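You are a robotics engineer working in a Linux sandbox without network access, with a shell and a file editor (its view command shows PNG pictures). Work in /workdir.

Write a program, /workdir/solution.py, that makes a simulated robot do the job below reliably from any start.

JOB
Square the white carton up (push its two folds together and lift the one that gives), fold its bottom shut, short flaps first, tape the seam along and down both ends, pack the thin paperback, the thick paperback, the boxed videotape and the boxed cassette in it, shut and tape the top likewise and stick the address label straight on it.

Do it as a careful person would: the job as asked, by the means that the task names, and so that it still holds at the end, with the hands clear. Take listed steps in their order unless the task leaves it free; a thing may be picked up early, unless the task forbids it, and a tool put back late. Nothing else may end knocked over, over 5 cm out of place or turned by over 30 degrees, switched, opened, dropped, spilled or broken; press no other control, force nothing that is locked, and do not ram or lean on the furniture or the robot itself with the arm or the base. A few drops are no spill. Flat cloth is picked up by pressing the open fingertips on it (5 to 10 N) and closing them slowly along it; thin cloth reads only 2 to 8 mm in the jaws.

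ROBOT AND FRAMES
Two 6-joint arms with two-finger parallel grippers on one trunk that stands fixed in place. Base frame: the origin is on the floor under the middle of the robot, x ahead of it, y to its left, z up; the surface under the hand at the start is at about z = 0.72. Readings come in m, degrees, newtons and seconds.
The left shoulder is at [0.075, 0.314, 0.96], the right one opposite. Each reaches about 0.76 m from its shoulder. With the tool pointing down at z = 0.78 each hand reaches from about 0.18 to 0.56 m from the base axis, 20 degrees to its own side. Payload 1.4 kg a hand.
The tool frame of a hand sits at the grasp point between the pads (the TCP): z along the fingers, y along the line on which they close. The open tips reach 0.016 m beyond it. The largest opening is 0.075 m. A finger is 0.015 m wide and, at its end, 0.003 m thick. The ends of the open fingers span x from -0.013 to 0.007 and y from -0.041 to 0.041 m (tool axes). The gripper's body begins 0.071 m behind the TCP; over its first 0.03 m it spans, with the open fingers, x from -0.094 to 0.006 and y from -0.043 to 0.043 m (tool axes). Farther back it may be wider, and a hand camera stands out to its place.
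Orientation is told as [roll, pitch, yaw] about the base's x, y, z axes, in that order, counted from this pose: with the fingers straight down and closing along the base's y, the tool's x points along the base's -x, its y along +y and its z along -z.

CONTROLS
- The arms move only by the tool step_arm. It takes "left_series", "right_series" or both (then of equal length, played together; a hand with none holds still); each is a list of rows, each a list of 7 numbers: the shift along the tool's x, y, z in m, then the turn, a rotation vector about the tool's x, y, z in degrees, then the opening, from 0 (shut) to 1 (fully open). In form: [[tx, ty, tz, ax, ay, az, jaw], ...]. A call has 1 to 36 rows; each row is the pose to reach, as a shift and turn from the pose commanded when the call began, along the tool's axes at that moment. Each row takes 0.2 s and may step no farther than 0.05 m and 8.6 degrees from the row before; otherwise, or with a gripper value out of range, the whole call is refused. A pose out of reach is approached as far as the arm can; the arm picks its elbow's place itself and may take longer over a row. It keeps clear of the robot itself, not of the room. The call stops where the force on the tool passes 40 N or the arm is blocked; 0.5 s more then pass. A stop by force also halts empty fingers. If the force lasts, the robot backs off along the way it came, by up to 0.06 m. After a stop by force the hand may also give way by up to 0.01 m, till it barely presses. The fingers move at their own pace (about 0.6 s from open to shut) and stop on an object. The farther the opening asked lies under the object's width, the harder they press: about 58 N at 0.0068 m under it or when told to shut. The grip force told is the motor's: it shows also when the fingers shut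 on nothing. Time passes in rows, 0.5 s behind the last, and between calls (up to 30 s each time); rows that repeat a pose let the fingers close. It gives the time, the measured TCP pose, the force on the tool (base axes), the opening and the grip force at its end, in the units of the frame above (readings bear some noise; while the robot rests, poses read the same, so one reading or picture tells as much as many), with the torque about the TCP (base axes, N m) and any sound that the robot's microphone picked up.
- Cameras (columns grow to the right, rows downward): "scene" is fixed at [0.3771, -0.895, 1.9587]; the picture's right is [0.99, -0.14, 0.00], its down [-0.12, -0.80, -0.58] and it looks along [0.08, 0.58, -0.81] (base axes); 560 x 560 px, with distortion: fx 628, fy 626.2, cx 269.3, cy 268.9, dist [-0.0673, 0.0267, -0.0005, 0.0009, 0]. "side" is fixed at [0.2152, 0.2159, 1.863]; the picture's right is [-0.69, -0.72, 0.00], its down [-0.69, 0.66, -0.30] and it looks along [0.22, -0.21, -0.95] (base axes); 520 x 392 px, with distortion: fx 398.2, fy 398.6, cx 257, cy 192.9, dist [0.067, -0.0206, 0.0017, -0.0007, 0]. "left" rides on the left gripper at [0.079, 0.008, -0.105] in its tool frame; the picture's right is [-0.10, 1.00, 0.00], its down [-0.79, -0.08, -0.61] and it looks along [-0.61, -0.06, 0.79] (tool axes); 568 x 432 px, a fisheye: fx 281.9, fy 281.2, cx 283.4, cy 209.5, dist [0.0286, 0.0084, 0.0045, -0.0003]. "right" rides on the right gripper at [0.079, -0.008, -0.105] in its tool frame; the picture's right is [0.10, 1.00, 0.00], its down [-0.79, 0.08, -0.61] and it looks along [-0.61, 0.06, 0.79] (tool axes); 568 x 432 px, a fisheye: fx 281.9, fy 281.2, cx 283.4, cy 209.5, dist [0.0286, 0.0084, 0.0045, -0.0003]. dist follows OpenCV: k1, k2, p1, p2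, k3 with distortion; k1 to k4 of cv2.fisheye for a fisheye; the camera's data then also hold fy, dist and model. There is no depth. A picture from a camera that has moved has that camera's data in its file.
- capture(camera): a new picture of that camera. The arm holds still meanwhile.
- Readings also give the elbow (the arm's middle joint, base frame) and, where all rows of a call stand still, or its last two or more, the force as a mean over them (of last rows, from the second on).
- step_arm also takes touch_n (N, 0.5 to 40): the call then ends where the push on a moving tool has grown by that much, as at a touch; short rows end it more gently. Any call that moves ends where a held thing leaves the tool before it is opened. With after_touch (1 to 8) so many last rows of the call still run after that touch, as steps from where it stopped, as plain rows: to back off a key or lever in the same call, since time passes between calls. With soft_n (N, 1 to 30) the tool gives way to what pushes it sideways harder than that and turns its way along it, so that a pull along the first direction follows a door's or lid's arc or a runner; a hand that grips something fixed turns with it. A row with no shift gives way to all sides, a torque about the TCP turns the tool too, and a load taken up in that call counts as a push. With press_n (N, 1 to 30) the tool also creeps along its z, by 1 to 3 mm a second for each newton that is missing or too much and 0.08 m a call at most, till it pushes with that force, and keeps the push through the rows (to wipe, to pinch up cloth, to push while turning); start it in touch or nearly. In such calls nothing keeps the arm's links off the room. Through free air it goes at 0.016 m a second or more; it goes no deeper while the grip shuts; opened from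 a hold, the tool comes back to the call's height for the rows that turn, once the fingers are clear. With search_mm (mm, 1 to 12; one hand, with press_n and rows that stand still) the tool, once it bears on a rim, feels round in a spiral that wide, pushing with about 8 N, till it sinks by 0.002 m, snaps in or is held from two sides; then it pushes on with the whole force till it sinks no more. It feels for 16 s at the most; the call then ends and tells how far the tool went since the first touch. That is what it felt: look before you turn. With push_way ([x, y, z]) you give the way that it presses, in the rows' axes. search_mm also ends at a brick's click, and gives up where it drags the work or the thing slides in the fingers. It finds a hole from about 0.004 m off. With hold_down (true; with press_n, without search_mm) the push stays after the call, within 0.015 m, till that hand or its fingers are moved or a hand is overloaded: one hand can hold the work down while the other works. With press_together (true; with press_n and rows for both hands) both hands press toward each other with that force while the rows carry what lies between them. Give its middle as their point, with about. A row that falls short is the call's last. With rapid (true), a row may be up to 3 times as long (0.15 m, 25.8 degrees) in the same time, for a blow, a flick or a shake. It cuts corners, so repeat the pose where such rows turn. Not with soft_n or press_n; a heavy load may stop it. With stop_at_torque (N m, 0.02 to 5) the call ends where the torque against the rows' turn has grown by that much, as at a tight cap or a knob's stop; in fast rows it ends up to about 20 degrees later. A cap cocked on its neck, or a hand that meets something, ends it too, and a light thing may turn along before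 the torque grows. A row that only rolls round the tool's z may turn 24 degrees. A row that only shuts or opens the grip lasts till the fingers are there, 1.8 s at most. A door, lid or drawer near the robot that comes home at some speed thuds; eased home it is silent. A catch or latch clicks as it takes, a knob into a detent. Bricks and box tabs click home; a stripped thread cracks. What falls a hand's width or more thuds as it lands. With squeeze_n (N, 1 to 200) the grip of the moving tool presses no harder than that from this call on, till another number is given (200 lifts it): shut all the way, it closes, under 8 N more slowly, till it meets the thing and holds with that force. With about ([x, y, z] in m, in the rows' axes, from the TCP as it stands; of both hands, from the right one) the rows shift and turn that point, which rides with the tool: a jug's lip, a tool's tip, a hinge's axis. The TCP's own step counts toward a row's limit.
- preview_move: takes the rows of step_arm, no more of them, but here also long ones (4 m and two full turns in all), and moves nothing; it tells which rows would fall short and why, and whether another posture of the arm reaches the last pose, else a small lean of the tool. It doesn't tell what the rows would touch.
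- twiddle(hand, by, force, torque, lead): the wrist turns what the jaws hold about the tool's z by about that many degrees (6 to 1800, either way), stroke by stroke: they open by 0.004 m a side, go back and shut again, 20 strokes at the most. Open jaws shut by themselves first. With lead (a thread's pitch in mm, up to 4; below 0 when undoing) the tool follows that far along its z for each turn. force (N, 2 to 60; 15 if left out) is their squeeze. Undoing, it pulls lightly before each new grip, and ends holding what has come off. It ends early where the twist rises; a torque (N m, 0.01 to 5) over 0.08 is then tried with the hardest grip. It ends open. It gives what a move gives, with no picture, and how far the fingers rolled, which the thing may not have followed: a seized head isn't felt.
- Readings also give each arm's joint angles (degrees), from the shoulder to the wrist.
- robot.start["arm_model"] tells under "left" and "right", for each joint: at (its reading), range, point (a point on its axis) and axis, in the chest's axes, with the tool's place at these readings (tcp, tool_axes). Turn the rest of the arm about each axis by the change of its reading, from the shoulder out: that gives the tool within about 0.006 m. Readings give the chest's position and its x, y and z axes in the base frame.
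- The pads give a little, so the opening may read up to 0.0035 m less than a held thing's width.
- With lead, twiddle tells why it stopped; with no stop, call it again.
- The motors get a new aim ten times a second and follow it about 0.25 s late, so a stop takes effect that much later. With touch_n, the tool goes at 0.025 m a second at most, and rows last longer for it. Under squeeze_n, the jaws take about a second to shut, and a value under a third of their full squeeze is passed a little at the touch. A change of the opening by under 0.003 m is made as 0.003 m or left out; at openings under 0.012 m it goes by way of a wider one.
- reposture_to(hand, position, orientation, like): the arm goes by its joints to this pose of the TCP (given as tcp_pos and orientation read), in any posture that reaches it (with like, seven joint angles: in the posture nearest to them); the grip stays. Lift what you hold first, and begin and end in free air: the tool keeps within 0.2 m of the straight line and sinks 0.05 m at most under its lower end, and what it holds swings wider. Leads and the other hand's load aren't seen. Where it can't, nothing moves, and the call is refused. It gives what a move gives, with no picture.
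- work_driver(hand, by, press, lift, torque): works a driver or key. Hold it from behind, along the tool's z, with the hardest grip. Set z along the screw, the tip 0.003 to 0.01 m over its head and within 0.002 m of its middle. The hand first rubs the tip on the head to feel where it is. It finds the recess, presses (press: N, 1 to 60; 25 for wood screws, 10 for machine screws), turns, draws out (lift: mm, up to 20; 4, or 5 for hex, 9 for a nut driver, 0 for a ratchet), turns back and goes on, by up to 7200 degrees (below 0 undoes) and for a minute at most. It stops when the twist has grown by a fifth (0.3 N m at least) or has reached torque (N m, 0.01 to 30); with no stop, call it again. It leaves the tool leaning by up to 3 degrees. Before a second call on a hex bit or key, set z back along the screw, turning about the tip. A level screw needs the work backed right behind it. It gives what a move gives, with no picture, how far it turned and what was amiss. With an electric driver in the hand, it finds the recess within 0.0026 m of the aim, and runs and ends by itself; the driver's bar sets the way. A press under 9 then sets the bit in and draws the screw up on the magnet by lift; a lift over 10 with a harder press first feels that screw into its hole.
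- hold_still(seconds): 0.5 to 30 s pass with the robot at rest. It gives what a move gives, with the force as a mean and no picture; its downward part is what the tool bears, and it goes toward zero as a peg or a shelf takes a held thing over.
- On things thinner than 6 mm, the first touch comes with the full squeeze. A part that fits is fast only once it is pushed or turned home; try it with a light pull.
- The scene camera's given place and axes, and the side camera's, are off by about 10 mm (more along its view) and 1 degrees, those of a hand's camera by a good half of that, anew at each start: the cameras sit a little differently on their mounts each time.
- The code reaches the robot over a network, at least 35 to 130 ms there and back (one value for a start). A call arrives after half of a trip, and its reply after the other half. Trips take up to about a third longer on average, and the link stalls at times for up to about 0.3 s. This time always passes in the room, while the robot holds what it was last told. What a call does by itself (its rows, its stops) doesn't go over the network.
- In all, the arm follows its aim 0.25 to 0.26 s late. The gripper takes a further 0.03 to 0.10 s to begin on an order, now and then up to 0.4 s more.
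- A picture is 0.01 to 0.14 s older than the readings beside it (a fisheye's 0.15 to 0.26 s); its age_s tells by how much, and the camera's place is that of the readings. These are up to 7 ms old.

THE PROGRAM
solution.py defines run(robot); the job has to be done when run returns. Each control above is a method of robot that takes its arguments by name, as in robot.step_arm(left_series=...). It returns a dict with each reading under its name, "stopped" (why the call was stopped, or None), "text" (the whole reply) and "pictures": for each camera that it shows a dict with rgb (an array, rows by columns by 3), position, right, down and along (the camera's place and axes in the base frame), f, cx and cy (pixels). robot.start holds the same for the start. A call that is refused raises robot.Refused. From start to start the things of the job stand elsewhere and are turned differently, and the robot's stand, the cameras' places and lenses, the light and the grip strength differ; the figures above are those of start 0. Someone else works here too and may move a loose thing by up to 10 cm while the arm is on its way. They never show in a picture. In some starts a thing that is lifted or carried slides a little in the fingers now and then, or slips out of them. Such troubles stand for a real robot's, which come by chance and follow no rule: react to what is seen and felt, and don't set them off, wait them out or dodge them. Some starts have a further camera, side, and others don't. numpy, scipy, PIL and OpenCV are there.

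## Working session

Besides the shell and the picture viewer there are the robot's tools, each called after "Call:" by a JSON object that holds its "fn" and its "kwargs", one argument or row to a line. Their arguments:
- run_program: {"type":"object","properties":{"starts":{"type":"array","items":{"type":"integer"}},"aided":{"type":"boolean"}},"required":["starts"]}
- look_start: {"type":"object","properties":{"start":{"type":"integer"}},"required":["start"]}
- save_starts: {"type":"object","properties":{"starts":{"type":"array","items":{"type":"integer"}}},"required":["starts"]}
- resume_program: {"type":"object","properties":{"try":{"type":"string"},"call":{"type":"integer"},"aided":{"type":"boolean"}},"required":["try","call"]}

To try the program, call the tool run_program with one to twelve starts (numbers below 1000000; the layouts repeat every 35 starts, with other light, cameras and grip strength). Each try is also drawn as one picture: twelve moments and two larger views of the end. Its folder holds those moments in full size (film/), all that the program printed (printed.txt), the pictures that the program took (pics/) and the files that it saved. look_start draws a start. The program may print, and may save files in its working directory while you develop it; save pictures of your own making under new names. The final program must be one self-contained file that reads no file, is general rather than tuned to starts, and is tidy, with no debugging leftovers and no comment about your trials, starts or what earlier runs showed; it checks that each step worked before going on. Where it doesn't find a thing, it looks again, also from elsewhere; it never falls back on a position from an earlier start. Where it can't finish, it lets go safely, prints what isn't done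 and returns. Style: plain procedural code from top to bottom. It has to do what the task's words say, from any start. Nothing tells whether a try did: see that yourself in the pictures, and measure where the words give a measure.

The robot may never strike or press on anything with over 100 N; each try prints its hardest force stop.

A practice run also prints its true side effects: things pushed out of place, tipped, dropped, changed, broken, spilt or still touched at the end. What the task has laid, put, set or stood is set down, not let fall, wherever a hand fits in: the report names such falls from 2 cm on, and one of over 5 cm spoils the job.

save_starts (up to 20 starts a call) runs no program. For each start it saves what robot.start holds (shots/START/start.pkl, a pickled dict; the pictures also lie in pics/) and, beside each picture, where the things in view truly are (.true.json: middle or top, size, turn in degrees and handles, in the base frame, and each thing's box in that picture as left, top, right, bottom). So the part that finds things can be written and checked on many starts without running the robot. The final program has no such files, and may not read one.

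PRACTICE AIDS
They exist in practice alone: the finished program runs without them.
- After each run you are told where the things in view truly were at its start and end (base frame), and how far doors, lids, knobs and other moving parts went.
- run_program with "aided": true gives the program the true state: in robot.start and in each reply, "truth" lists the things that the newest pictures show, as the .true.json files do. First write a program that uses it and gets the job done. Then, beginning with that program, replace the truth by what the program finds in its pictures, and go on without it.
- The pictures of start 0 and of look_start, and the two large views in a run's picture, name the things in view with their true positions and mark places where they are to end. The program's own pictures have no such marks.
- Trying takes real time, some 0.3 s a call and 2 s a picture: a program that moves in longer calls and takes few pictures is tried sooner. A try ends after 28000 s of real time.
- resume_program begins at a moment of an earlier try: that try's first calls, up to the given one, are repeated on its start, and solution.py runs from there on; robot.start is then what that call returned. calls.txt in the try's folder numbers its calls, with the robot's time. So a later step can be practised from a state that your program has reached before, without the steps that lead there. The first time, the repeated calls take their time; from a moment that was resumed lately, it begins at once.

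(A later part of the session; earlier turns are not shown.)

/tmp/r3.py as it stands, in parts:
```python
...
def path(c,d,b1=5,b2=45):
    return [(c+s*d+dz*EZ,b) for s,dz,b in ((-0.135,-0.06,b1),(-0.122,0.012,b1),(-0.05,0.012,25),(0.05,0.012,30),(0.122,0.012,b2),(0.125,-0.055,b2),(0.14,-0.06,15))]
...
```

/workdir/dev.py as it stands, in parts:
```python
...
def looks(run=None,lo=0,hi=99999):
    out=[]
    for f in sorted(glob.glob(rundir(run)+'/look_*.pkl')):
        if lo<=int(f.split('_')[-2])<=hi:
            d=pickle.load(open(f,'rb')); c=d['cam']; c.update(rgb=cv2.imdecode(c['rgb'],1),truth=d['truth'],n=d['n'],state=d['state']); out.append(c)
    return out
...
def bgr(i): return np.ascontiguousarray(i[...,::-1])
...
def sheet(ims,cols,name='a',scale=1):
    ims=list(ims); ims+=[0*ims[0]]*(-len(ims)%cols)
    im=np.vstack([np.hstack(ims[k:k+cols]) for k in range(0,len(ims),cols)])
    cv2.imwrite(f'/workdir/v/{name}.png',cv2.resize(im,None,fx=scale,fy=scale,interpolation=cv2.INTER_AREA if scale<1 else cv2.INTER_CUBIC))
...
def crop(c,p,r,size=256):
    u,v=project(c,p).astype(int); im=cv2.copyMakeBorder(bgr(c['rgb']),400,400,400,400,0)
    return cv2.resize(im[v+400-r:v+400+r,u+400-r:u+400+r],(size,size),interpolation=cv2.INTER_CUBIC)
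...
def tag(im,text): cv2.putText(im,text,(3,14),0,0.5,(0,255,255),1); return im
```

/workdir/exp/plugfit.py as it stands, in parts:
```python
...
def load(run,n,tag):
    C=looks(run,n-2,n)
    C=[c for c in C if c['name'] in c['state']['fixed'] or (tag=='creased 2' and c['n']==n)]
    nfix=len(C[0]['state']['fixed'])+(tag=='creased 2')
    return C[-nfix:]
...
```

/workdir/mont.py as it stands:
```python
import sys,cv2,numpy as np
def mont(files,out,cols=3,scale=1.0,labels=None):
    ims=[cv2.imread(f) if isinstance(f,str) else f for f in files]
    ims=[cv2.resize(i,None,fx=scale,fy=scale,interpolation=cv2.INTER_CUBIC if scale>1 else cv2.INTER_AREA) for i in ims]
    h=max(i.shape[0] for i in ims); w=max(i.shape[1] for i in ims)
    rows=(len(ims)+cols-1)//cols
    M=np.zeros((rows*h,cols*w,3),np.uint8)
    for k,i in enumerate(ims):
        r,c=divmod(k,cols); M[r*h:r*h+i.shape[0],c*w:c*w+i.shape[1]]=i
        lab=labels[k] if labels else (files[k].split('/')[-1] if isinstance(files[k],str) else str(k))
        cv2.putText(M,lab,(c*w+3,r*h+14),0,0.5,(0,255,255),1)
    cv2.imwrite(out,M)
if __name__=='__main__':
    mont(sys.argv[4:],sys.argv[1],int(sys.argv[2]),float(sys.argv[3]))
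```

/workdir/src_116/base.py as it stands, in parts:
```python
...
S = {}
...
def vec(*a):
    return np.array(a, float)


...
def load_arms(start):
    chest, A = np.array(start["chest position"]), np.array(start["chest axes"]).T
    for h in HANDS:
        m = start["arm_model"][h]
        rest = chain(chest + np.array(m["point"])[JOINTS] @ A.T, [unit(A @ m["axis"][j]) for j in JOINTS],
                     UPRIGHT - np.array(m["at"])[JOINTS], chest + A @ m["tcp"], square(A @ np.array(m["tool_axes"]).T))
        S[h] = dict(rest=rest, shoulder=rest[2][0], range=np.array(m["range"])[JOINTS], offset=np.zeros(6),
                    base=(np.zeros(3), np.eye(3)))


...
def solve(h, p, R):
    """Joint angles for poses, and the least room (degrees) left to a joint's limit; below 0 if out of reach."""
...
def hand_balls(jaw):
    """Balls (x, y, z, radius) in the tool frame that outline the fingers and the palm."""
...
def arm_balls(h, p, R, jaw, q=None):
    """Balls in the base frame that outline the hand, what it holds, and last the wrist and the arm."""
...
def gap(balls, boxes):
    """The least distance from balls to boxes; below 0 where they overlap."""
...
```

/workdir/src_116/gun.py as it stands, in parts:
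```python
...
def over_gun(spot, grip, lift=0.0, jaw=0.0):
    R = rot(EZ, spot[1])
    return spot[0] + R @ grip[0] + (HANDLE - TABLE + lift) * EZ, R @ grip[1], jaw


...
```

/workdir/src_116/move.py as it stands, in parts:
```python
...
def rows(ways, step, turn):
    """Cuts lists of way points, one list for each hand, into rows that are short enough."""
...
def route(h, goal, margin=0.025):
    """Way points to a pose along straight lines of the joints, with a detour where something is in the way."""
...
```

```bash
cd /workdir && sed -n '1,/mark pack the thin/p' runs/119_start107/log.txt | cut -c1-185 | grep -v "^   see gun\|^        [lr] " 
```

```text
   find flat carton [0.391 0.023] -90.0 0.26
   find board [ 0.408 -0.326] 0.0 0.13
   find gun [ 0.316 -0.273] 2.2 0.09
   find label [ 0.344 -0.395] 0.0 0.59
   find rack [0.353 0.393] -177.8 0.47
#### mark find the things call 29 t 39.7
   room -0.0136 [0.391 0.023 0.72 ] -90.0 [-0.03 -0.    0.  ] (0, 16)
   slid to [  0.4878   0.0527 -79.8666]
   find flat carton [0.422 0.035] -88.6 0.18
   room -0.02 [0.4218 0.0346 0.72  ] -88.6166 [0. 0. 0.] (0, 0)
   slid to [  0.4878   0.0527 -79.8666]
   find flat carton [0.426 0.04 ] -83.1 0.22
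   room -0.0205 [0.4258 0.0396 0.72  ] -83.1166 [0. 0. 0.] (0, 0)
   slid to [  0.4878   0.0527 -79.8666]
   find flat carton [0.437 0.047] -77.6 0.22
   room -0.0113 [0.4368 0.0466 0.72  ] -77.6166 [0. 0. 0.] (16, 0)
   slid to [  0.4884   0.0518 -78.7584]
   find flat carton [0.461 0.051] -76.0 0.19
   room -0.0115 [0.4614 0.0507 0.72  ] -76.0084 [-0.0291 -0.0073  0.    ] (16, 0)
   slid to [  0.4884   0.0518 -78.7584]
   find flat carton [0.468 0.053] -72.5 0.18
   room -0.0087 [0.4685 0.0527 0.72  ] -72.5084 [-0.0286 -0.009   0.    ] (16, 8)
   slid to [  0.4884   0.0526 -78.7584]
   find flat carton [0.484 0.054] -73.8 0.21
   room -0.0056 [0.4844 0.0536 0.72  ] -73.7584 [0. 0. 0.] (0, 16)
   slid to [  0.4875   0.0534 -79.1331]
   find flat carton [0.488 0.052] -78.4 0.21
   room 0.0177 [0.4875 0.0524 0.72  ] -78.3831 [0. 0. 0.] (0, 8)
#### mark placed call 148 t 238.7
   landed -2.2 -3.7 7.2 4.5 (0, 8)
      in [ -0.    0.   -3.1 390.5] [-0. -2.]
      in [  0.    2.1  -2.2 390.4] [-0. -3.]
      in [  0.8   3.7  -0.4 390.9] [ 0. -4.]
      in [  1.    4.   -0.1 388.1] [-1. -2.]
      in [  0.9   4.1   1.2 385. ] [-0. -3.]
      in [  0.9   3.3   1.1 382. ] [-1. -1.]
      in [  0.8   2.5   1.8 378.6] [-0. -1.]
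      in [  0.4   1.3   2.1 378.2] [-1.  3.]
      in [ -0.2  -0.2   2.3 377.5] [-2.  2.]
      in [  0.6  -1.8   1.3 378.4] [-1.  4.]
      in [  0.5  -2.7   0.7 378.3] [-1.  3.]
      in [  2.1  -3.2  -1.  376.9] [-3.  5.]
      in [  3.2  -2.5  -0.5 374.7] [-2.  3.]
      in [  2.5  -2.1  -1.  370.9] [-1.  2.]
      in [  2.2  -1.4  -0.4 367.6] [-1.  3.]
      in [  5.1  -1.2  -0.7 367.5] [-3.  3.]
      in [  7.9  -0.7  -0.7 367.4] [-5.  3.]
      in [ 11.   -0.2  -0.8 367.4] [-6.  5.]
   planted [ 0.7 -0.1  0.1] [-1.1  0.9  6.7] 0.3683
   bitten [ 0.3  1.2 -1.2] [-4.6  7.9  2.7] 0.3702
   T 40 t=277.1: C[0.478, 0.111, 0.722] yaw -78.0 tilt 0; bf=0.1 bl=0 br=0 tf=0.1 tl=0 tr=0 wb=140.6 wl=39.5 wr=39.5
   span 0.3519 [-2.   2.3 -0.9]
   square [  3.5 -11.5  13.8] [-6.5  4.4 -0.3] 0.227
   T 92 t=279.8: C[0.508, -0.04, 0.735] yaw -80.0 tilt 5; bb=0 bf=0.1 bl=0 br=0 tl=0 tr=0 wb=72 wl=108 wr=108
   pressed 0.0 [1.9 0.4 8.2]
   over 138 [ 1.6 -7.1 22.1]
   T over t=286.2: C[0.507, -0.03, 0.722] yaw -80.0 tilt 0; bb=0 bf=0.1 br=0 tb=0 tf=0.1 tr=0 wb=45 wl=135 wr=135
   fit [ 0.5051 -0.0238  0.7954] -79.6392 91.0563 0.9241
   T after t=308.4: C[0.507, -0.029, 0.722] yaw -80.0 tilt 0; bb=0 bl=0 br=0 wb=88.2 wl=91.8 wr=91.8
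#### mark square the carton up call 199 t 308.4
   stand [ 0.03 40.   28.  ] 0.025 [ 0.44   -0.0268  0.858 ] 130.0462 -0.0027
   width 0.0086
   [stood] t=340.8 n=219 at [441. -13. 856.] az 130.1 sh 82 fl [ 3.  1. -2. -1.] seen 0.75 | err [ 1. -1. -2.] -0.2 tilt 90 | b-1 f0 l0 l82 r0
#### mark stand the carton bottom up call 219 t 340.8
   bring 0 1.0
   flap 0 0.0029
#### mark crease the near bottom flap call 234 t 360.3
   bring 0 1.0
   [creased 0] t=364.2 n=240 at [444. -11. 856.] az 129.0 sh 84 fl [25. -1. -0. -1.] seen 0.81 | err [-2. -1. -3.] -0.2 tilt 90 | b-1 f-1 l23 l84 r0
   flap 2 0.0029
   [creased 2] t=379.2 n=251 at [449. -12. 855.] az 129.3 sh 84 fl [25.  3. 26. -2.] seen 0.79 | err [-5. -3. -3.] 0.1 tilt 90 | b-3 f-1 l23 l84 r24
   [bear] t=385.6 n=255 at [449. -13. 855.] az 127.4 sh 88 fl [100.   2.  25.  -3.] seen 0.95 | err [-3. -1. -3.] 0.1 tilt 90 | b-3 f-1 l104 l88 r25
   [pressed] t=392.6 n=258 at [449. -14. 856.] az 127.2 sh 88 fl [100.   2. 111.  -4.] seen 0.95 | err [-2. -1. -3.] -0.1 tilt 90 | b-3 f-1 l104 l88 r120
   [slid] t=395.7 n=261 at [448. -13. 856.] az 127.3 sh 88 fl [100.   2. 111.  -3.] seen 0.96 | err [-2. -1. -3.] 0.1 tilt 90 | b-3 f-1 l104 l88 r96
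   [plugged] t=401.4 n=267 at [446. -10. 856.] az 127.0 sh 88 fl [100.   2. 111.  -3.] seen 0.94 | err [-3. -2. -3.] 0.8 tilt 90 | b-3 f-1 l100 l87 r109
   flap 3 0.0026
   bent 20 0.0026 [ 3.1 -0.6  5.8]
   bent 54 0.0026 [-0.1  0.   4.9]
   bent 78 0.0026 [-0.6  0.5  4.1]
   lean 73
   [78] t=418.7 n=279 at [446.  -9. 856.] az 126.7 sh 88 fl [100.   1. 100.  19.] seen 0.93 | err [-2.  3. -3.] -1.5 tilt 90 | b76 f-1 l88 l87 r89
#### mark fold the short bottom flaps call 281 t 437.8
   bring 0 -0.0034
   carry [  0.439  -0.032 135.188  31.195  33.372  -0.276  36.172  46.142   1.907] 0.0178 0.0214
   [squeezed] t=458.2 n=292 at [466.   5. 854.] az 129.3 sh 87 fl [86. -1. 88. 43.] seen 0.84 | err [-1. -0. -4.] -1.0 tilt 90 | b42 f-1 l84 l87 r89
   [carried] t=472.4 n=300 at [441. -32. 854.] az 136.2 sh 88 fl [82. -1. 86. 45.] seen 0.74 | err [-2. -2. -4.] -0.0 tilt 90 | b42 f-1 l84 l87 r88
   bring 1 0.0213
   flap 1 0.0026
   bent 78 0.0026 [-1.1 -0.2  4.5]
   lean 76
   [78] t=485.7 n=310 at [441. -32. 854.] az 136.2 sh 88 fl [82.  0. 86. 45.] seen 0.74 | err [-2.  1. -7.] -0.0 tilt 90 | b36 f75 l89 l89 r88
#### mark fold the long bottom flaps call 312 t 504.6
   parking [  0.0464   0.0726 -63.5919] 0.015
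   find gun [ 0.307 -0.273] 1.2 0.33
   room at gun 0.0162
   G taken n 320 handle [ 315. -273.  757.] 2.0 0 w 0.0218 grip [17.  0. -4.] true [ 9. -1. -4.] rot [ 0.  -0.1  0.3] err [-1. -1. -0.] q [  5.  31. 125.  26.  89.   4.]
   G carried 0.025 n 322 handle [ 459. -261.  784.] -63.0 1 w 0.0218 grip [17.  0. -4.] true [10. -2. -5.] rot [ 0.  -0.5  1.2] err [ 0. -2.  1.] q [-1. 45. 91. 45. 90. 61.]
#### mark parked call 324 t 522.2
   bring 0 0.0213
   [creased] t=530.9 n=330 at [432. -41. 854.] az 133.3 sh 89 fl [88. 40. 88. 39.] seen 0.84 | err [-3. -2. -5.] 0.1 tilt 90 | b36 f43 l87 l89 r87
   [held] t=540.6 n=340 at [432. -41. 854.] az 133.0 sh 89 fl [90. 89. 90. 87.] seen 0.84 | err [-1. -2. -5.] -0.2 tilt 90 | b90 f90 l90 l89 r90
#### mark held call 340 t 540.6
   find gun [ 0.457 -0.261] -64.3 0.28
   room at gun 0.0139
   G taken n 348 handle [ 458. -260.  757.] -64.0 0 w 0.0218 grip [40.  0. -4.] true [40.  0. -4.] rot [ 0.  -0.   0.6] err [1. 1. 0.] q [   7.   44.  100.   36.   91. -109.]
   R 356 [-145.  -55.  -59.    0.    0.] is [-144.   -2.  -52.] [-141.    9.  -44.] beta -62 trim [-1.  1. -2.] carton [1. 2. 5.] -47.0
   ~~ call 357 ['heard: rip']
   R 359 [-126.  -55.  -59.    4.    0.] is [-128.   -1.  -57.] [-125.   12.  -50.] beta -60 trim [-1.  2. -1.] carton [1. 2. 5.] -47.0
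   ~~ call 360 ['heard: rip']
   R 362 [-126.  -25.  -59.    4.    0.] is [-128.   -1.  -31.] [-124.   13.  -21.] beta -60 trim [-1.  3.  3.] carton [1. 2. 5.] -47.0
   ~~ call 363 ['heard: rip']
   R 365 [-126.    3.  -58.    3.    0.] is [-113.   11.   13.] [-110.   21.   19.] beta -62 trim [-1. -5. -4.] carton [1. 2. 5.] -47.0
   R 368 [-102.   33.    0.    0.    0.] is [-100.   -5.   31.] [-96.   5.  36.] beta 0 trim [-2. -1. -2.] carton [1. 2. 5.] -47.0
   ~~ call 369 ['heard: rip']
   R 371 [-100.   16.    0.    0.   -5.] is [-101.   -3.   15.] [-94.   6.  21.] beta 0 trim [-2.  1. -2.] carton [1. 2. 5.] -47.0
   ~~ call 372 ['heard: rip']
   R 374 [-70.  16.   3.   0.  -6.] is [-79.  -3.  16.] [-74.   6.  20.] beta 4 trim [ 4.  3. -2.] carton [1. 2. 5.] -47.0
   ~~ call 375 ['heard: rip']
   R 377 [-30.  16.   3.   0.  -6.] is [-36.  -3.  17.] [-34.  10.  21.] beta 5 trim [ 9.  5. -2.] carton [1. 2. 5.] -47.0
   ~~ call 378 ['heard: rip']
   R 380 [15. 16.  3.  0. -6.] is [15. -2. 17.] [20.  9. 20.] beta 4 trim [ 9.  6. -2.] carton [1. 2. 5.] -47.0
   [hold] t=595.6 n=385 at [430. -41. 854.] az 132.7 sh 89 fl [90. 90. 90. 87.] seen 0.98 | err [-0. -1. -5.] -0.5 tilt 90 | b90 f90 l90 l89 r90
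#### mark hold call 385 t 595.6
   ~~ call 386 ['heard: rip, rip']
   R 388 [60. 16. 12.  0. -6.] is [70.  2. 15.] [74. 12. 19.] beta 11 trim [ 2.  5. -2.] carton [0. 1. 5.] -47.0
   ~~ call 389 ['heard: rip']
   R 391 [110.  16.  20.   0.  -4.] is [121.  10.   4.] [130.  22.   6.] beta 17 trim [-6. -2. -2.] carton [0. 1. 5.] -47.0
   R 394 [140. -14.  56.   0.   0.] is [132.  -0. -16.] [135.  10. -12.] beta 56 trim [-0. -2. -1.] carton [0. 1. 5.] -47.0
   ~~ call 395 ['heard: rip']
   R 397 [126. -14.  56.  -4.   0.] is [126.  -2. -18.] [131.  12. -16.] beta 55 trim [-0. -1.  2.] carton [0. 1. 5.] -47.0
   ~~ call 398 ['heard: rip']
   R 400 [126. -35.  56.  -4.   0.] is [126.  -2. -28.] [131.  11. -26.] beta 56 trim [-0.  1. -2.] carton [0. 1. 5.] -47.0
   ~~ call 401 ['heard: rip']
   R 403 [126. -55.  56.  -4.   0.] is [126.  -3. -53.] [131.  10. -52.] beta 55 trim [-0.  3. -4.] carton [0. 1. 5.] -47.0
   ~~ call 404 ['heard: snap']
   R 406 [126. -55.  28.  -3.   0.] is [130. -11. -49.] [135.  -1. -45.] beta 28 trim [-0. 11. -8.] carton [0. 1. 5.] -47.0
   R 409 [145. -55.  28.   0.   0.] is [141.   8. -60.] [148.  19. -58.] beta 28 trim [ 2.  5. -4.] carton [-0.  1.  5.] -47.0
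   R 412 [-40.  80.   0.   0.   0.] is [-42.   8.  75.] [-34.  18.  81.] beta 0 trim [ 3. -0. -0.] carton [-0.  1.  5.] -47.0
   !! call 415 step_arm stopped in row 31 (right hand): the force on the tool passed its limit at 67 N (the readings are from after the stop); the commanded pose is now the m
   [off] t=646.8 n=424 at [511.  36. 854.] az 131.3 sh 89 fl [90. 94. 90. 89.] seen 0.69 | err [-2. -1. -2.] 0.1 tilt 88 | b90 f90 l90 l89 r90
   brown [np.float64(1.0), np.float64(1.0), np.float64(1.0)]
#### mark tape the bottom call 427 t 653.3
   bring 0 1.0
   carry [  0.428  -0.017 127.327  34.974  35.543  -0.463  33.407  28.536 -11.744] -0.0071 1.0
   [squeezed] t=669.7 n=438 at [511.  37. 853.] az 131.2 sh 89 fl [90. 94. 90. 88.] seen 0.71 | err [ 2.  0. -2.] -1.1 tilt 88 | b90 f90 l90 l89 r90
   [carried] t=683.8 n=446 at [430. -17. 854.] az 127.9 sh 90 fl [90. 93. 90. 88.] seen 0.63 | err [-2. -1. -2.] -0.4 tilt 88 | b90 f90 l90 l89 r90
   bring 1 1.0
   carry [ 0.451  0.008 90.591 30.404 81.291 -1.855 45.647 61.982  2.891] 0.0082 1.0
   [squeezed] t=700.1 n=451 at [430. -17. 854.] az 127.9 sh 90 fl [90. 93. 90. 88.] seen 0.63 | err [ 0. -0. -2.] -1.4 tilt 88 | b90 f90 l90 l89 r90
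   [carried] t=716.0 n=459 at [455.  10. 799.] az -86.7 sh 90 fl [-1. -2.  1. -1.] seen 0.66 | err [2. 1. 1.] -0.9 tilt 180 | l90 l89 r90
#### mark lay the carton down call 459 t 716.0
   stand [ 0.03 40.   28.  ] 0.025 [ 0.44   -0.03    0.7865] 130.0 0.0113
   width 0.0
   [stood] t=743.4 n=479 at [502. -15. 797.] az -84.3 sh 90 fl [  0. -22.  -1.  -1.] seen 0.74 | err [ 1. -1.  0.] 0.4 tilt 180 | l89
   AGAIN the carton is not stood up
   stand [ 0.03 40.   28.  ] 0.025 [ 0.44   -0.03    0.7865] 130.0 0.0115
   width 0.0026
   [stood] t=776.8 n=503 at [437. -27. 786.] az 126.3 sh 90 fl [  5. -24.   3.   4.] seen 0.47 | err [-4.  5.  1.] -4.0 tilt 90 | l89
#### mark stand the carton on its bottom call 503 t 776.8
   find rack [0.352 0.394] -177.8 0.79
   bring 0 1.0
   gripped thin paperback 0.0195 [-0.  0. -0.] [ 0.  0. -0.]
   in hand 0.8574
   in hand 0.0421
   slid 0.6099 [ 2. -1. -2.] [0. 2. 0.]
   [over] t=804.0 n=528 at [443. -26. 783.] az 128.7 sh 90 fl [  3. -18.   4.   6.] seen 0.70 | err [-4.  1. -3.] -1.6 tilt 90 | l89
   I over n=528: thin [-10. -17. 290.] y0 t90
      held [ -4. -21. 290.] 17
#### mark over call 528 t 804.0
   L 529 want [ -3. -20. 291.] err [ 0. -0.  1.] [-0.2  0.5 -0.6] F [ 9.  2. -8.] w 0.0195
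   L 530 want [ -5. -20. 229.] err [4. 2. 3.] [ 0.4 -0.7 -0.1] F [ 5.  1. -3.] w 0.0195
   L 531 want [ -6. -20. 183.] err [0. 1. 1.] [ 0.2 -0.2  0.2] F [ 4.  0. -2.] w 0.0195
   L 532 want [ -7. -20. 149.] err [1. 2. 2.] [0.3 0.1 0.2] F [0. 1. 1.] w 0.0195
   L 533 want [ -7. -20. 114.] err [ 2.  1. -1.] [ 0.2 -0.2  0.6] F [11.  3. -2.] w 0.0195
   L 534 want [ -7. -20.  62.] err [-3. -1.  2.] [-0.   0.   0.3] F [ 1. -0.  1.] w 0.0195
   L 535 want [ -7. -30.  60.] err [-2.  2.  2.] [0.2 0.3 0.4] F [-2.  1.  4.] w 0.0195
   L 536 want [ -7. -30.  52.] err [-5.  2.  4.] [0.2 1.1 0.3] F [8. 3. 7.] w 0.0195
   I off n=540: thin [-18. -26.  58.] y-4 t90
#### mark pack the thin paperback call 540 t 821.7
```

```bash
cd /workdir && rm -f v/a.png && python3 - <<'P'
import glob,os,cv2,numpy as np,json
exec(open('dev.py').read())
fs=sorted(glob.glob('runs/118_start102/pics/*_left.png'))[-12:]
sheet([tag(cv2.imread(f),os.path.basename(f)[:3]) for f in fs],4,scale=0.68)
for f in fs:
    j=json.load(open(f.replace('.png','.json'))); print(os.path.basename(f),np.round(j['position'],3),np.round(j['along'],2))
P
```

```text
515_left.png [0.219 0.281 1.051] [ 0.67 -0.66 -0.33]
520_left.png [0.219 0.281 1.05 ] [ 0.67 -0.66 -0.33]
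530_left.png [0.218 0.281 1.05 ] [ 0.67 -0.66 -0.34]
535_left.png [0.218 0.281 1.05 ] [ 0.67 -0.66 -0.34]
542_left.png [0.218 0.281 1.05 ] [ 0.67 -0.66 -0.34]
576_left.png [0.218 0.28  1.05 ] [ 0.67 -0.66 -0.34]
581_left.png [0.218 0.28  1.05 ] [ 0.67 -0.66 -0.34]
587_left.png [0.218 0.28  1.051] [ 0.67 -0.66 -0.34]
594_left.png [0.218 0.28  1.051] [ 0.67 -0.66 -0.34]
601_left.png [0.218 0.28  1.051] [ 0.67 -0.66 -0.34]
608_left.png [0.218 0.28  1.051] [ 0.67 -0.66 -0.34]
615_left.png [0.218 0.28  1.051] [ 0.67 -0.66 -0.34]
```

View /workdir/v/a.png

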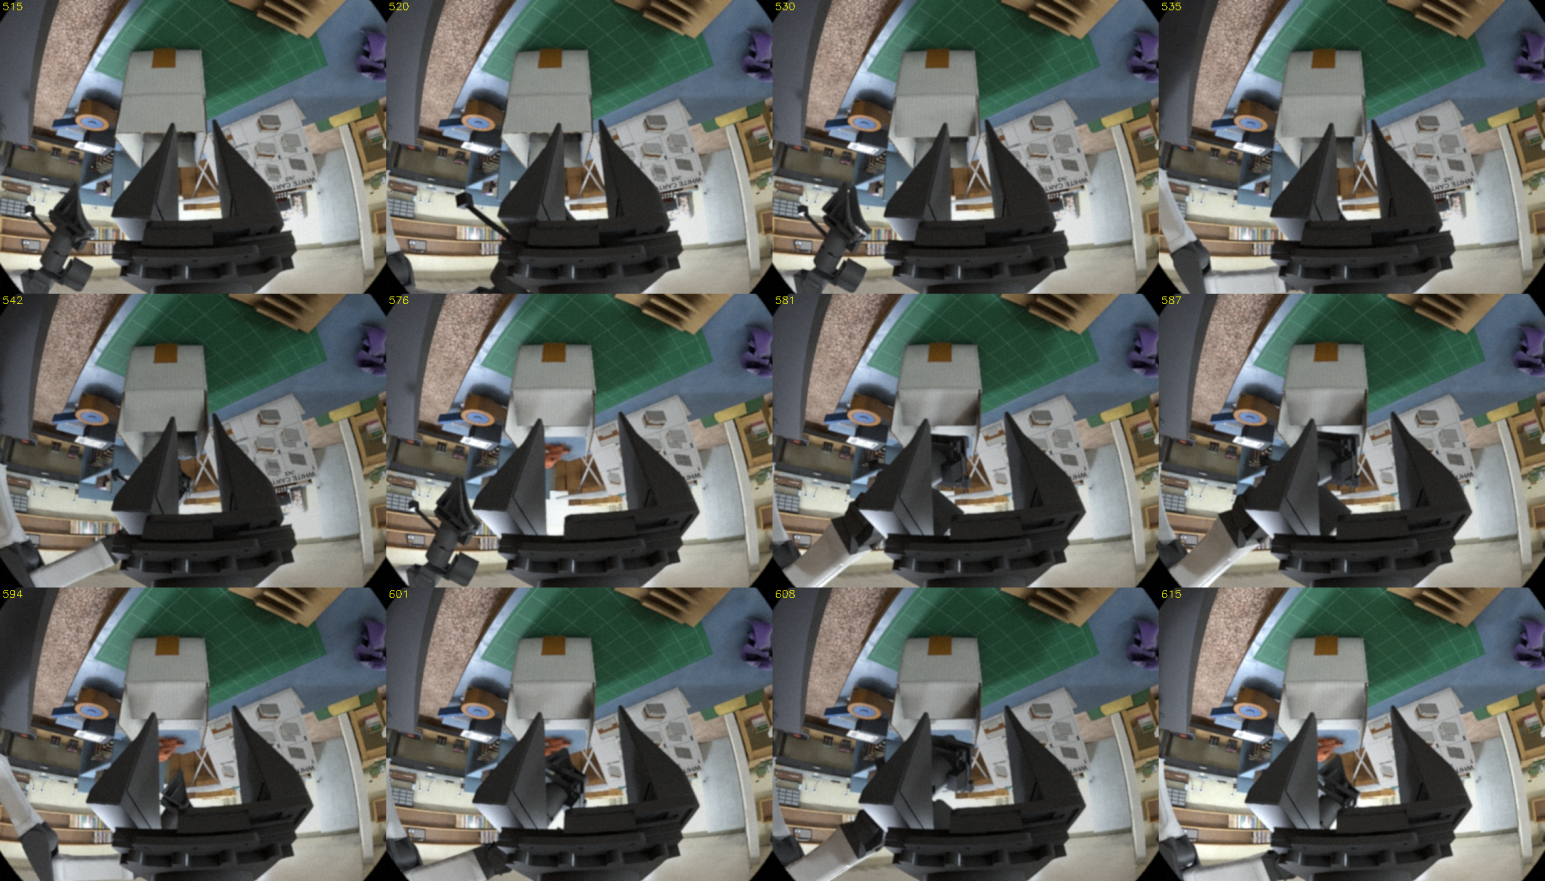

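```bash
cd /workdir && rm -f v/a.png && python3 - <<'P'
exec(open('dev.py').read())
run='119_start107'
L=looks(run,409,480)
print([(c['n'],c['name']) for c in L])
ims=[]
for c in L:
    if c['name']=='scene' or (c['name']=='right' and c['n']<420):
        ims.append(tag(crop(c,vec(0.45,-0.05,0.85),130,300) if c['name']=='scene' else cv2.resize(bgr(c['rgb']),(300,300)),f"{c['n']} {c['name']}"))
sheet(ims,5)
P
sed -n '411,424p;459,480p' runs/119_start107/calls.txt | tr '\n' ';'
```

```text
[(409, 'side'), (411, 'right'), (412, 'side'), (414, 'right'), (416, 'right'), (421, 'scene'), (422, 'side'), (423, 'left'), (424, 'right'), (426, 'left'), (430, 'scene'), (431, 'side'), (432, 'left'), (433, 'right'), (436, 'scene'), (437, 'side'), (443, 'scene'), (444, 'side'), (445, 'left'), (446, 'right'), (449, 'scene'), (450, 'side'), (456, 'scene'), (457, 'side'), (458, 'left'), (459, 'right'), (462, 'scene'), (463, 'side'), (464, 'left'), (465, 'right'), (467, 'scene'), (468, 'side'), (469, 'right'), (476, 'scene'), (477, 'side'), (478, 'left'), (479, 'right')]
411 622.5 s capture;412 622.6 s capture;413 625.5 s step_arm;414 625.6 s capture;415 632.5 s step_arm;416 632.6 s capture;417 636.9 s step_arm;418 639.5 s step_arm;419 642.5 s step_arm;420 646.8 s step_arm;421 646.9 s capture;422 647.0 s capture;423 647.1 s capture;424 647.2 s capture;459 716.4 s capture;460 718.7 s step_arm;461 719.5 s step_arm;462 719.6 s capture;463 719.7 s capture;464 719.9 s capture;465 720.0 s capture;466 724.5 s step_arm;467 724.6 s capture;468 724.7 s capture;469 724.8 s capture;470 728.2 s step_arm;471 730.8 s step_arm;472 736.4 s step_arm;473 738.7 s step_arm;474 740.9 s step_arm;475 743.4 s step_arm;476 743.5 s capture;477 743.6 s capture;478 743.7 s capture;479 743.8 s capture;480 746.1 s step_arm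;
```

View /workdir/v/a.png

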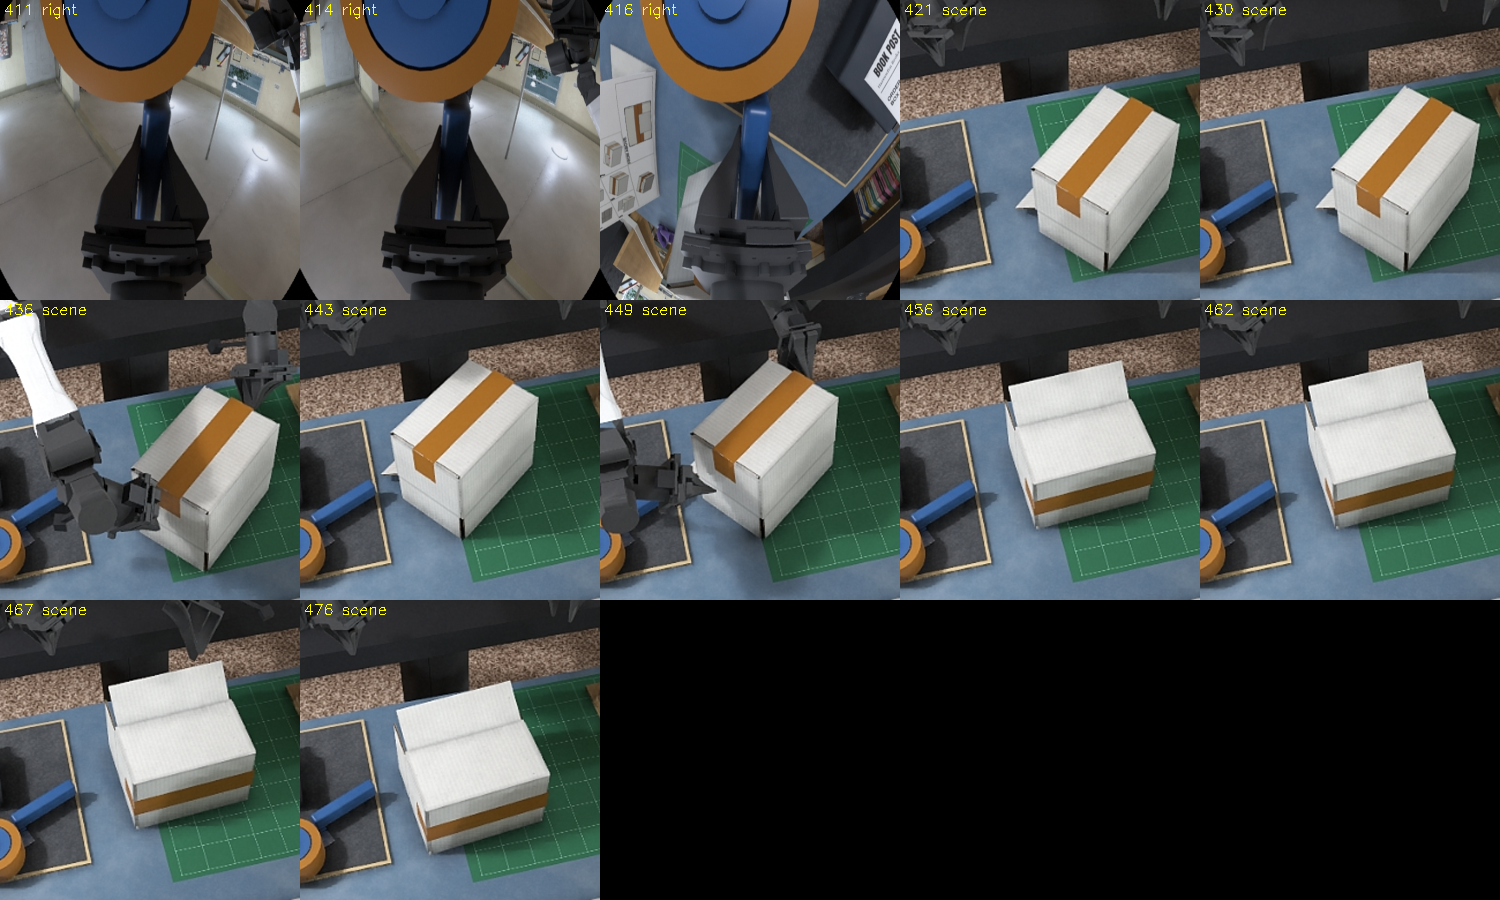

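```bash
cd /workdir && cat > exp/route107.py <<'P'
exec(open('/workdir/dev.py').read())
def log(*a): print(*a)
run='119_start107'
c=looks(run,414,414)[0]; S.update(c['state'])
print(list(S['room']), S['carton']['at'], S['parking'], S['grip'][0], S['right']['aim'][0])
goal=over_gun(S['parking'],S['grip'],0.07)
ways=route('right',goal); tr=rows({'right':ways},0.045,8)['right']; print(len(ways),len(tr))
nb=len(hand_balls(0))
for i,(p,R,j) in enumerate(tr):
    q,room=solve('right',p,R); b=arm_balls('right',p,R,0)
    g=[gap(b[k:k+1],S['room']['carton']) for k in range(len(b))]; k=int(np.argmin(g))
    if i%2==0 or i>27: print(i+1,np.round(p,3),np.round(q),round(float(room)),f"gap {g[k]:.3f} ball {k-len(b)} {np.round(b[k],3)}")
c2=looks(run,416,416)[0]['state']; print(c2['right']['p'],c2['right']['q'],c2['right']['force'])
P
python3 exp/route107.py; grep -n "def put_carton" -A14 src/things.py; grep -h "parking" runs/1{06,10,16,17}_*/log.txt | sort | awk '{print $(NF-1)}' | tr '\n' ' '
```

```text
['table', 'trunk', 'carton', 'far', 'board', 'label', 'rack', 'thin paperback', 'thick paperback', 'boxed videotape', 'boxed cassette'] [ 0.4302 -0.0413  0.8541] (array([ 0.4544, -0.2534,  0.72  ]), np.float64(-63.59188852725523)) [ 0.037   0.     -0.0036] [ 0.4802 -0.095   1.1892]
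30 30
1 [ 0.482 -0.095  1.206] [18. -3. 94.  8. 65. -3.] 60 gap 0.066 ball -39 [ 0.464 -0.08   1.015  0.025]
3 [ 0.484 -0.095  1.238] [18. -0. 84. 15. 65. -3.] 51 gap 0.098 ball -39 [ 0.465 -0.08   1.047  0.025]
5 [ 0.482 -0.096  1.267] [18.  2. 74. 23. 65. -3.] 41 gap 0.128 ball -39 [ 0.463 -0.081  1.077  0.025]
7 [ 0.476 -0.098  1.295] [17.  4. 65. 30. 65. -3.] 31 gap 0.156 ball -39 [ 0.457 -0.084  1.104  0.025]
9 [ 0.467 -0.102  1.319] [17.  7. 55. 38. 65. -3.] 21 gap 0.181 ball -39 [ 0.448 -0.087  1.128  0.025]
11 [ 0.498 -0.113  1.266] [ 17.  10.  59.  38.  68. -12.] 25 gap 0.130 ball -39 [ 0.477 -0.132  1.075  0.025]
13 [ 0.522 -0.128  1.211] [ 16.  12.  63.  39.  71. -22.] 30 gap 0.090 ball -39 [ 0.496 -0.18   1.028  0.025]
15 [ 0.539 -0.145  1.157] [ 15.  15.  68.  40.  74. -32.] 34 gap 0.081 ball -39 [ 0.508 -0.23   0.987  0.025]
17 [ 0.548 -0.163  1.104] [ 15.  17.  72.  40.  77. -42.] 38 gap 0.099 ball -40 [ 0.517 -0.264  0.971  0.025]
19 [ 0.551 -0.183  1.053] [ 14.  20.  76.  41.  80. -52.] 42 gap 0.109 ball -42 [ 0.525 -0.273  0.971  0.025]
21 [ 0.548 -0.203  1.004] [ 14.  23.  80.  42.  83. -61.] 46 gap 0.105 ball -45 [ 0.547 -0.18   1.019  0.014]
23 [ 0.539 -0.223  0.958] [ 13.  25.  85.  43.  86. -71.] 42 gap 0.059 ball -48 [ 0.535 -0.141  0.989  0.014]
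25 [ 0.525 -0.242  0.915] [ 13.  28.  89.  43.  89. -81.] 32 gap 0.020 ball -48 [ 0.513 -0.158  0.935  0.014]
27 [ 0.506 -0.261  0.876] [ 12.  31.  93.  44.  92. -91.] 22 gap 0.010 ball -48 [ 0.485 -0.177  0.886  0.014]
29 [ 0.484 -0.278  0.84 ] [  11.   33.   98.   45.   95. -101.] 12 gap -0.000 ball -63 [ 0.47  -0.18   0.912  0.016]
30 [ 0.471 -0.287  0.823] [  11.   35.  100.   45.   97. -105.] 7 gap -0.005 ball -63 [ 0.454 -0.186  0.891  0.016]
[ 0.5011 -0.2577  0.8662] [ 11.0237  30.2869  95.3794  43.1408  88.3808 -95.0303] [ 2.4 -4.2  3.1]
37:def put_carton(c):
38-    S["carton"], S["room"]["carton"] = c, panels(c)
39-
40-
41-def table_limits(cams):
42-    """Notes the table's near edge, and walls off what stands behind the bare table."""
43-    xs, ys = np.arange(0.15, 0.95, 0.01), np.arange(-0.4, 0.41, 0.05)
44-    points = xs[:, None, None] * EX + ys[:, None] * EY + TABLE * EZ
45-    votes = np.zeros(points.shape[:2], np.float32)
46-    for cam in cams:
47-        if cam["name"] in HANDS:
48-            red, seen = sample(cam, cv2.blur(paint(cam, "red"), (3, 3)), project(cam, points))
49-            votes += seen & (red - S[cam["name"]]["cast"] @ vec(1, -1, 0) < -0.13)
50-    covered = np.abs((points - S["carton"]["at"]) @ S["carton"]["R"])
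51-    bare = (votes >= 2) | ((covered[..., 0] < 0.19) & (covered[..., 2] < 0.14))
-61.2161] ] -77.9965] -65.1522] -74.8285] -65.3184] -69.5913] 51.3047] 32.0432] 51.9411] 53.2652] 56.4691] 32.5254] 35.3878] 47.4984] 54.1971] 46.4739] 39.2027] 39.2027] 48.7837] 39.7622] 38.6956] 45.7195] 48.9409] 46.7583] 47.1369] 44.8967] 44.8967] 44.8967] 50.4595] 43.6471] 32.5254] 32.5254] ] 44.5548] 37.1433] ] 37.8228] 39.6581] 39.6581] 
```

```bash
cd /workdir && rm -f v/a.png && cat >> dev.py <<'P'
def strip(r,cam,lo,hi,r_=100,p=(0.44,-0.03,0.85),size=256):
    """crops of the program's own pictures (tidy runs), by picture number"""
    import os
    ims=[]
    for f in sorted(glob.glob(f'/workdir/runs/{r}/pics/*_{cam}.png')):
        if not lo<=int(os.path.basename(f).split('_')[0])<=hi: continue
        j=json.load(open(f.replace('.png','.json'))); im=cv2.imread(f); F=j.get('f',j.get('fx'))
        x=(np.array(p)-j['position']); z=x@j['along']; u=int(j['cx']+F*(x@j['right'])/z); v=int(j['cy']+F*(x@j['down'])/z)
        im=cv2.copyMakeBorder(im,200,200,200,200,0)[v+200-r_:v+200+r_,u+200-r_:u+200+r_]
        ims.append(tag(cv2.resize(im,(size,size),interpolation=cv2.INTER_CUBIC),os.path.basename(f)[:3]))
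    return ims
P
python3 - <<'P'
exec(open('dev.py').read())
sheet(strip('118_start107','scene',300,600,115,(0.43,-0.1,0.85)),6)
P
```

```text
(no output)
```

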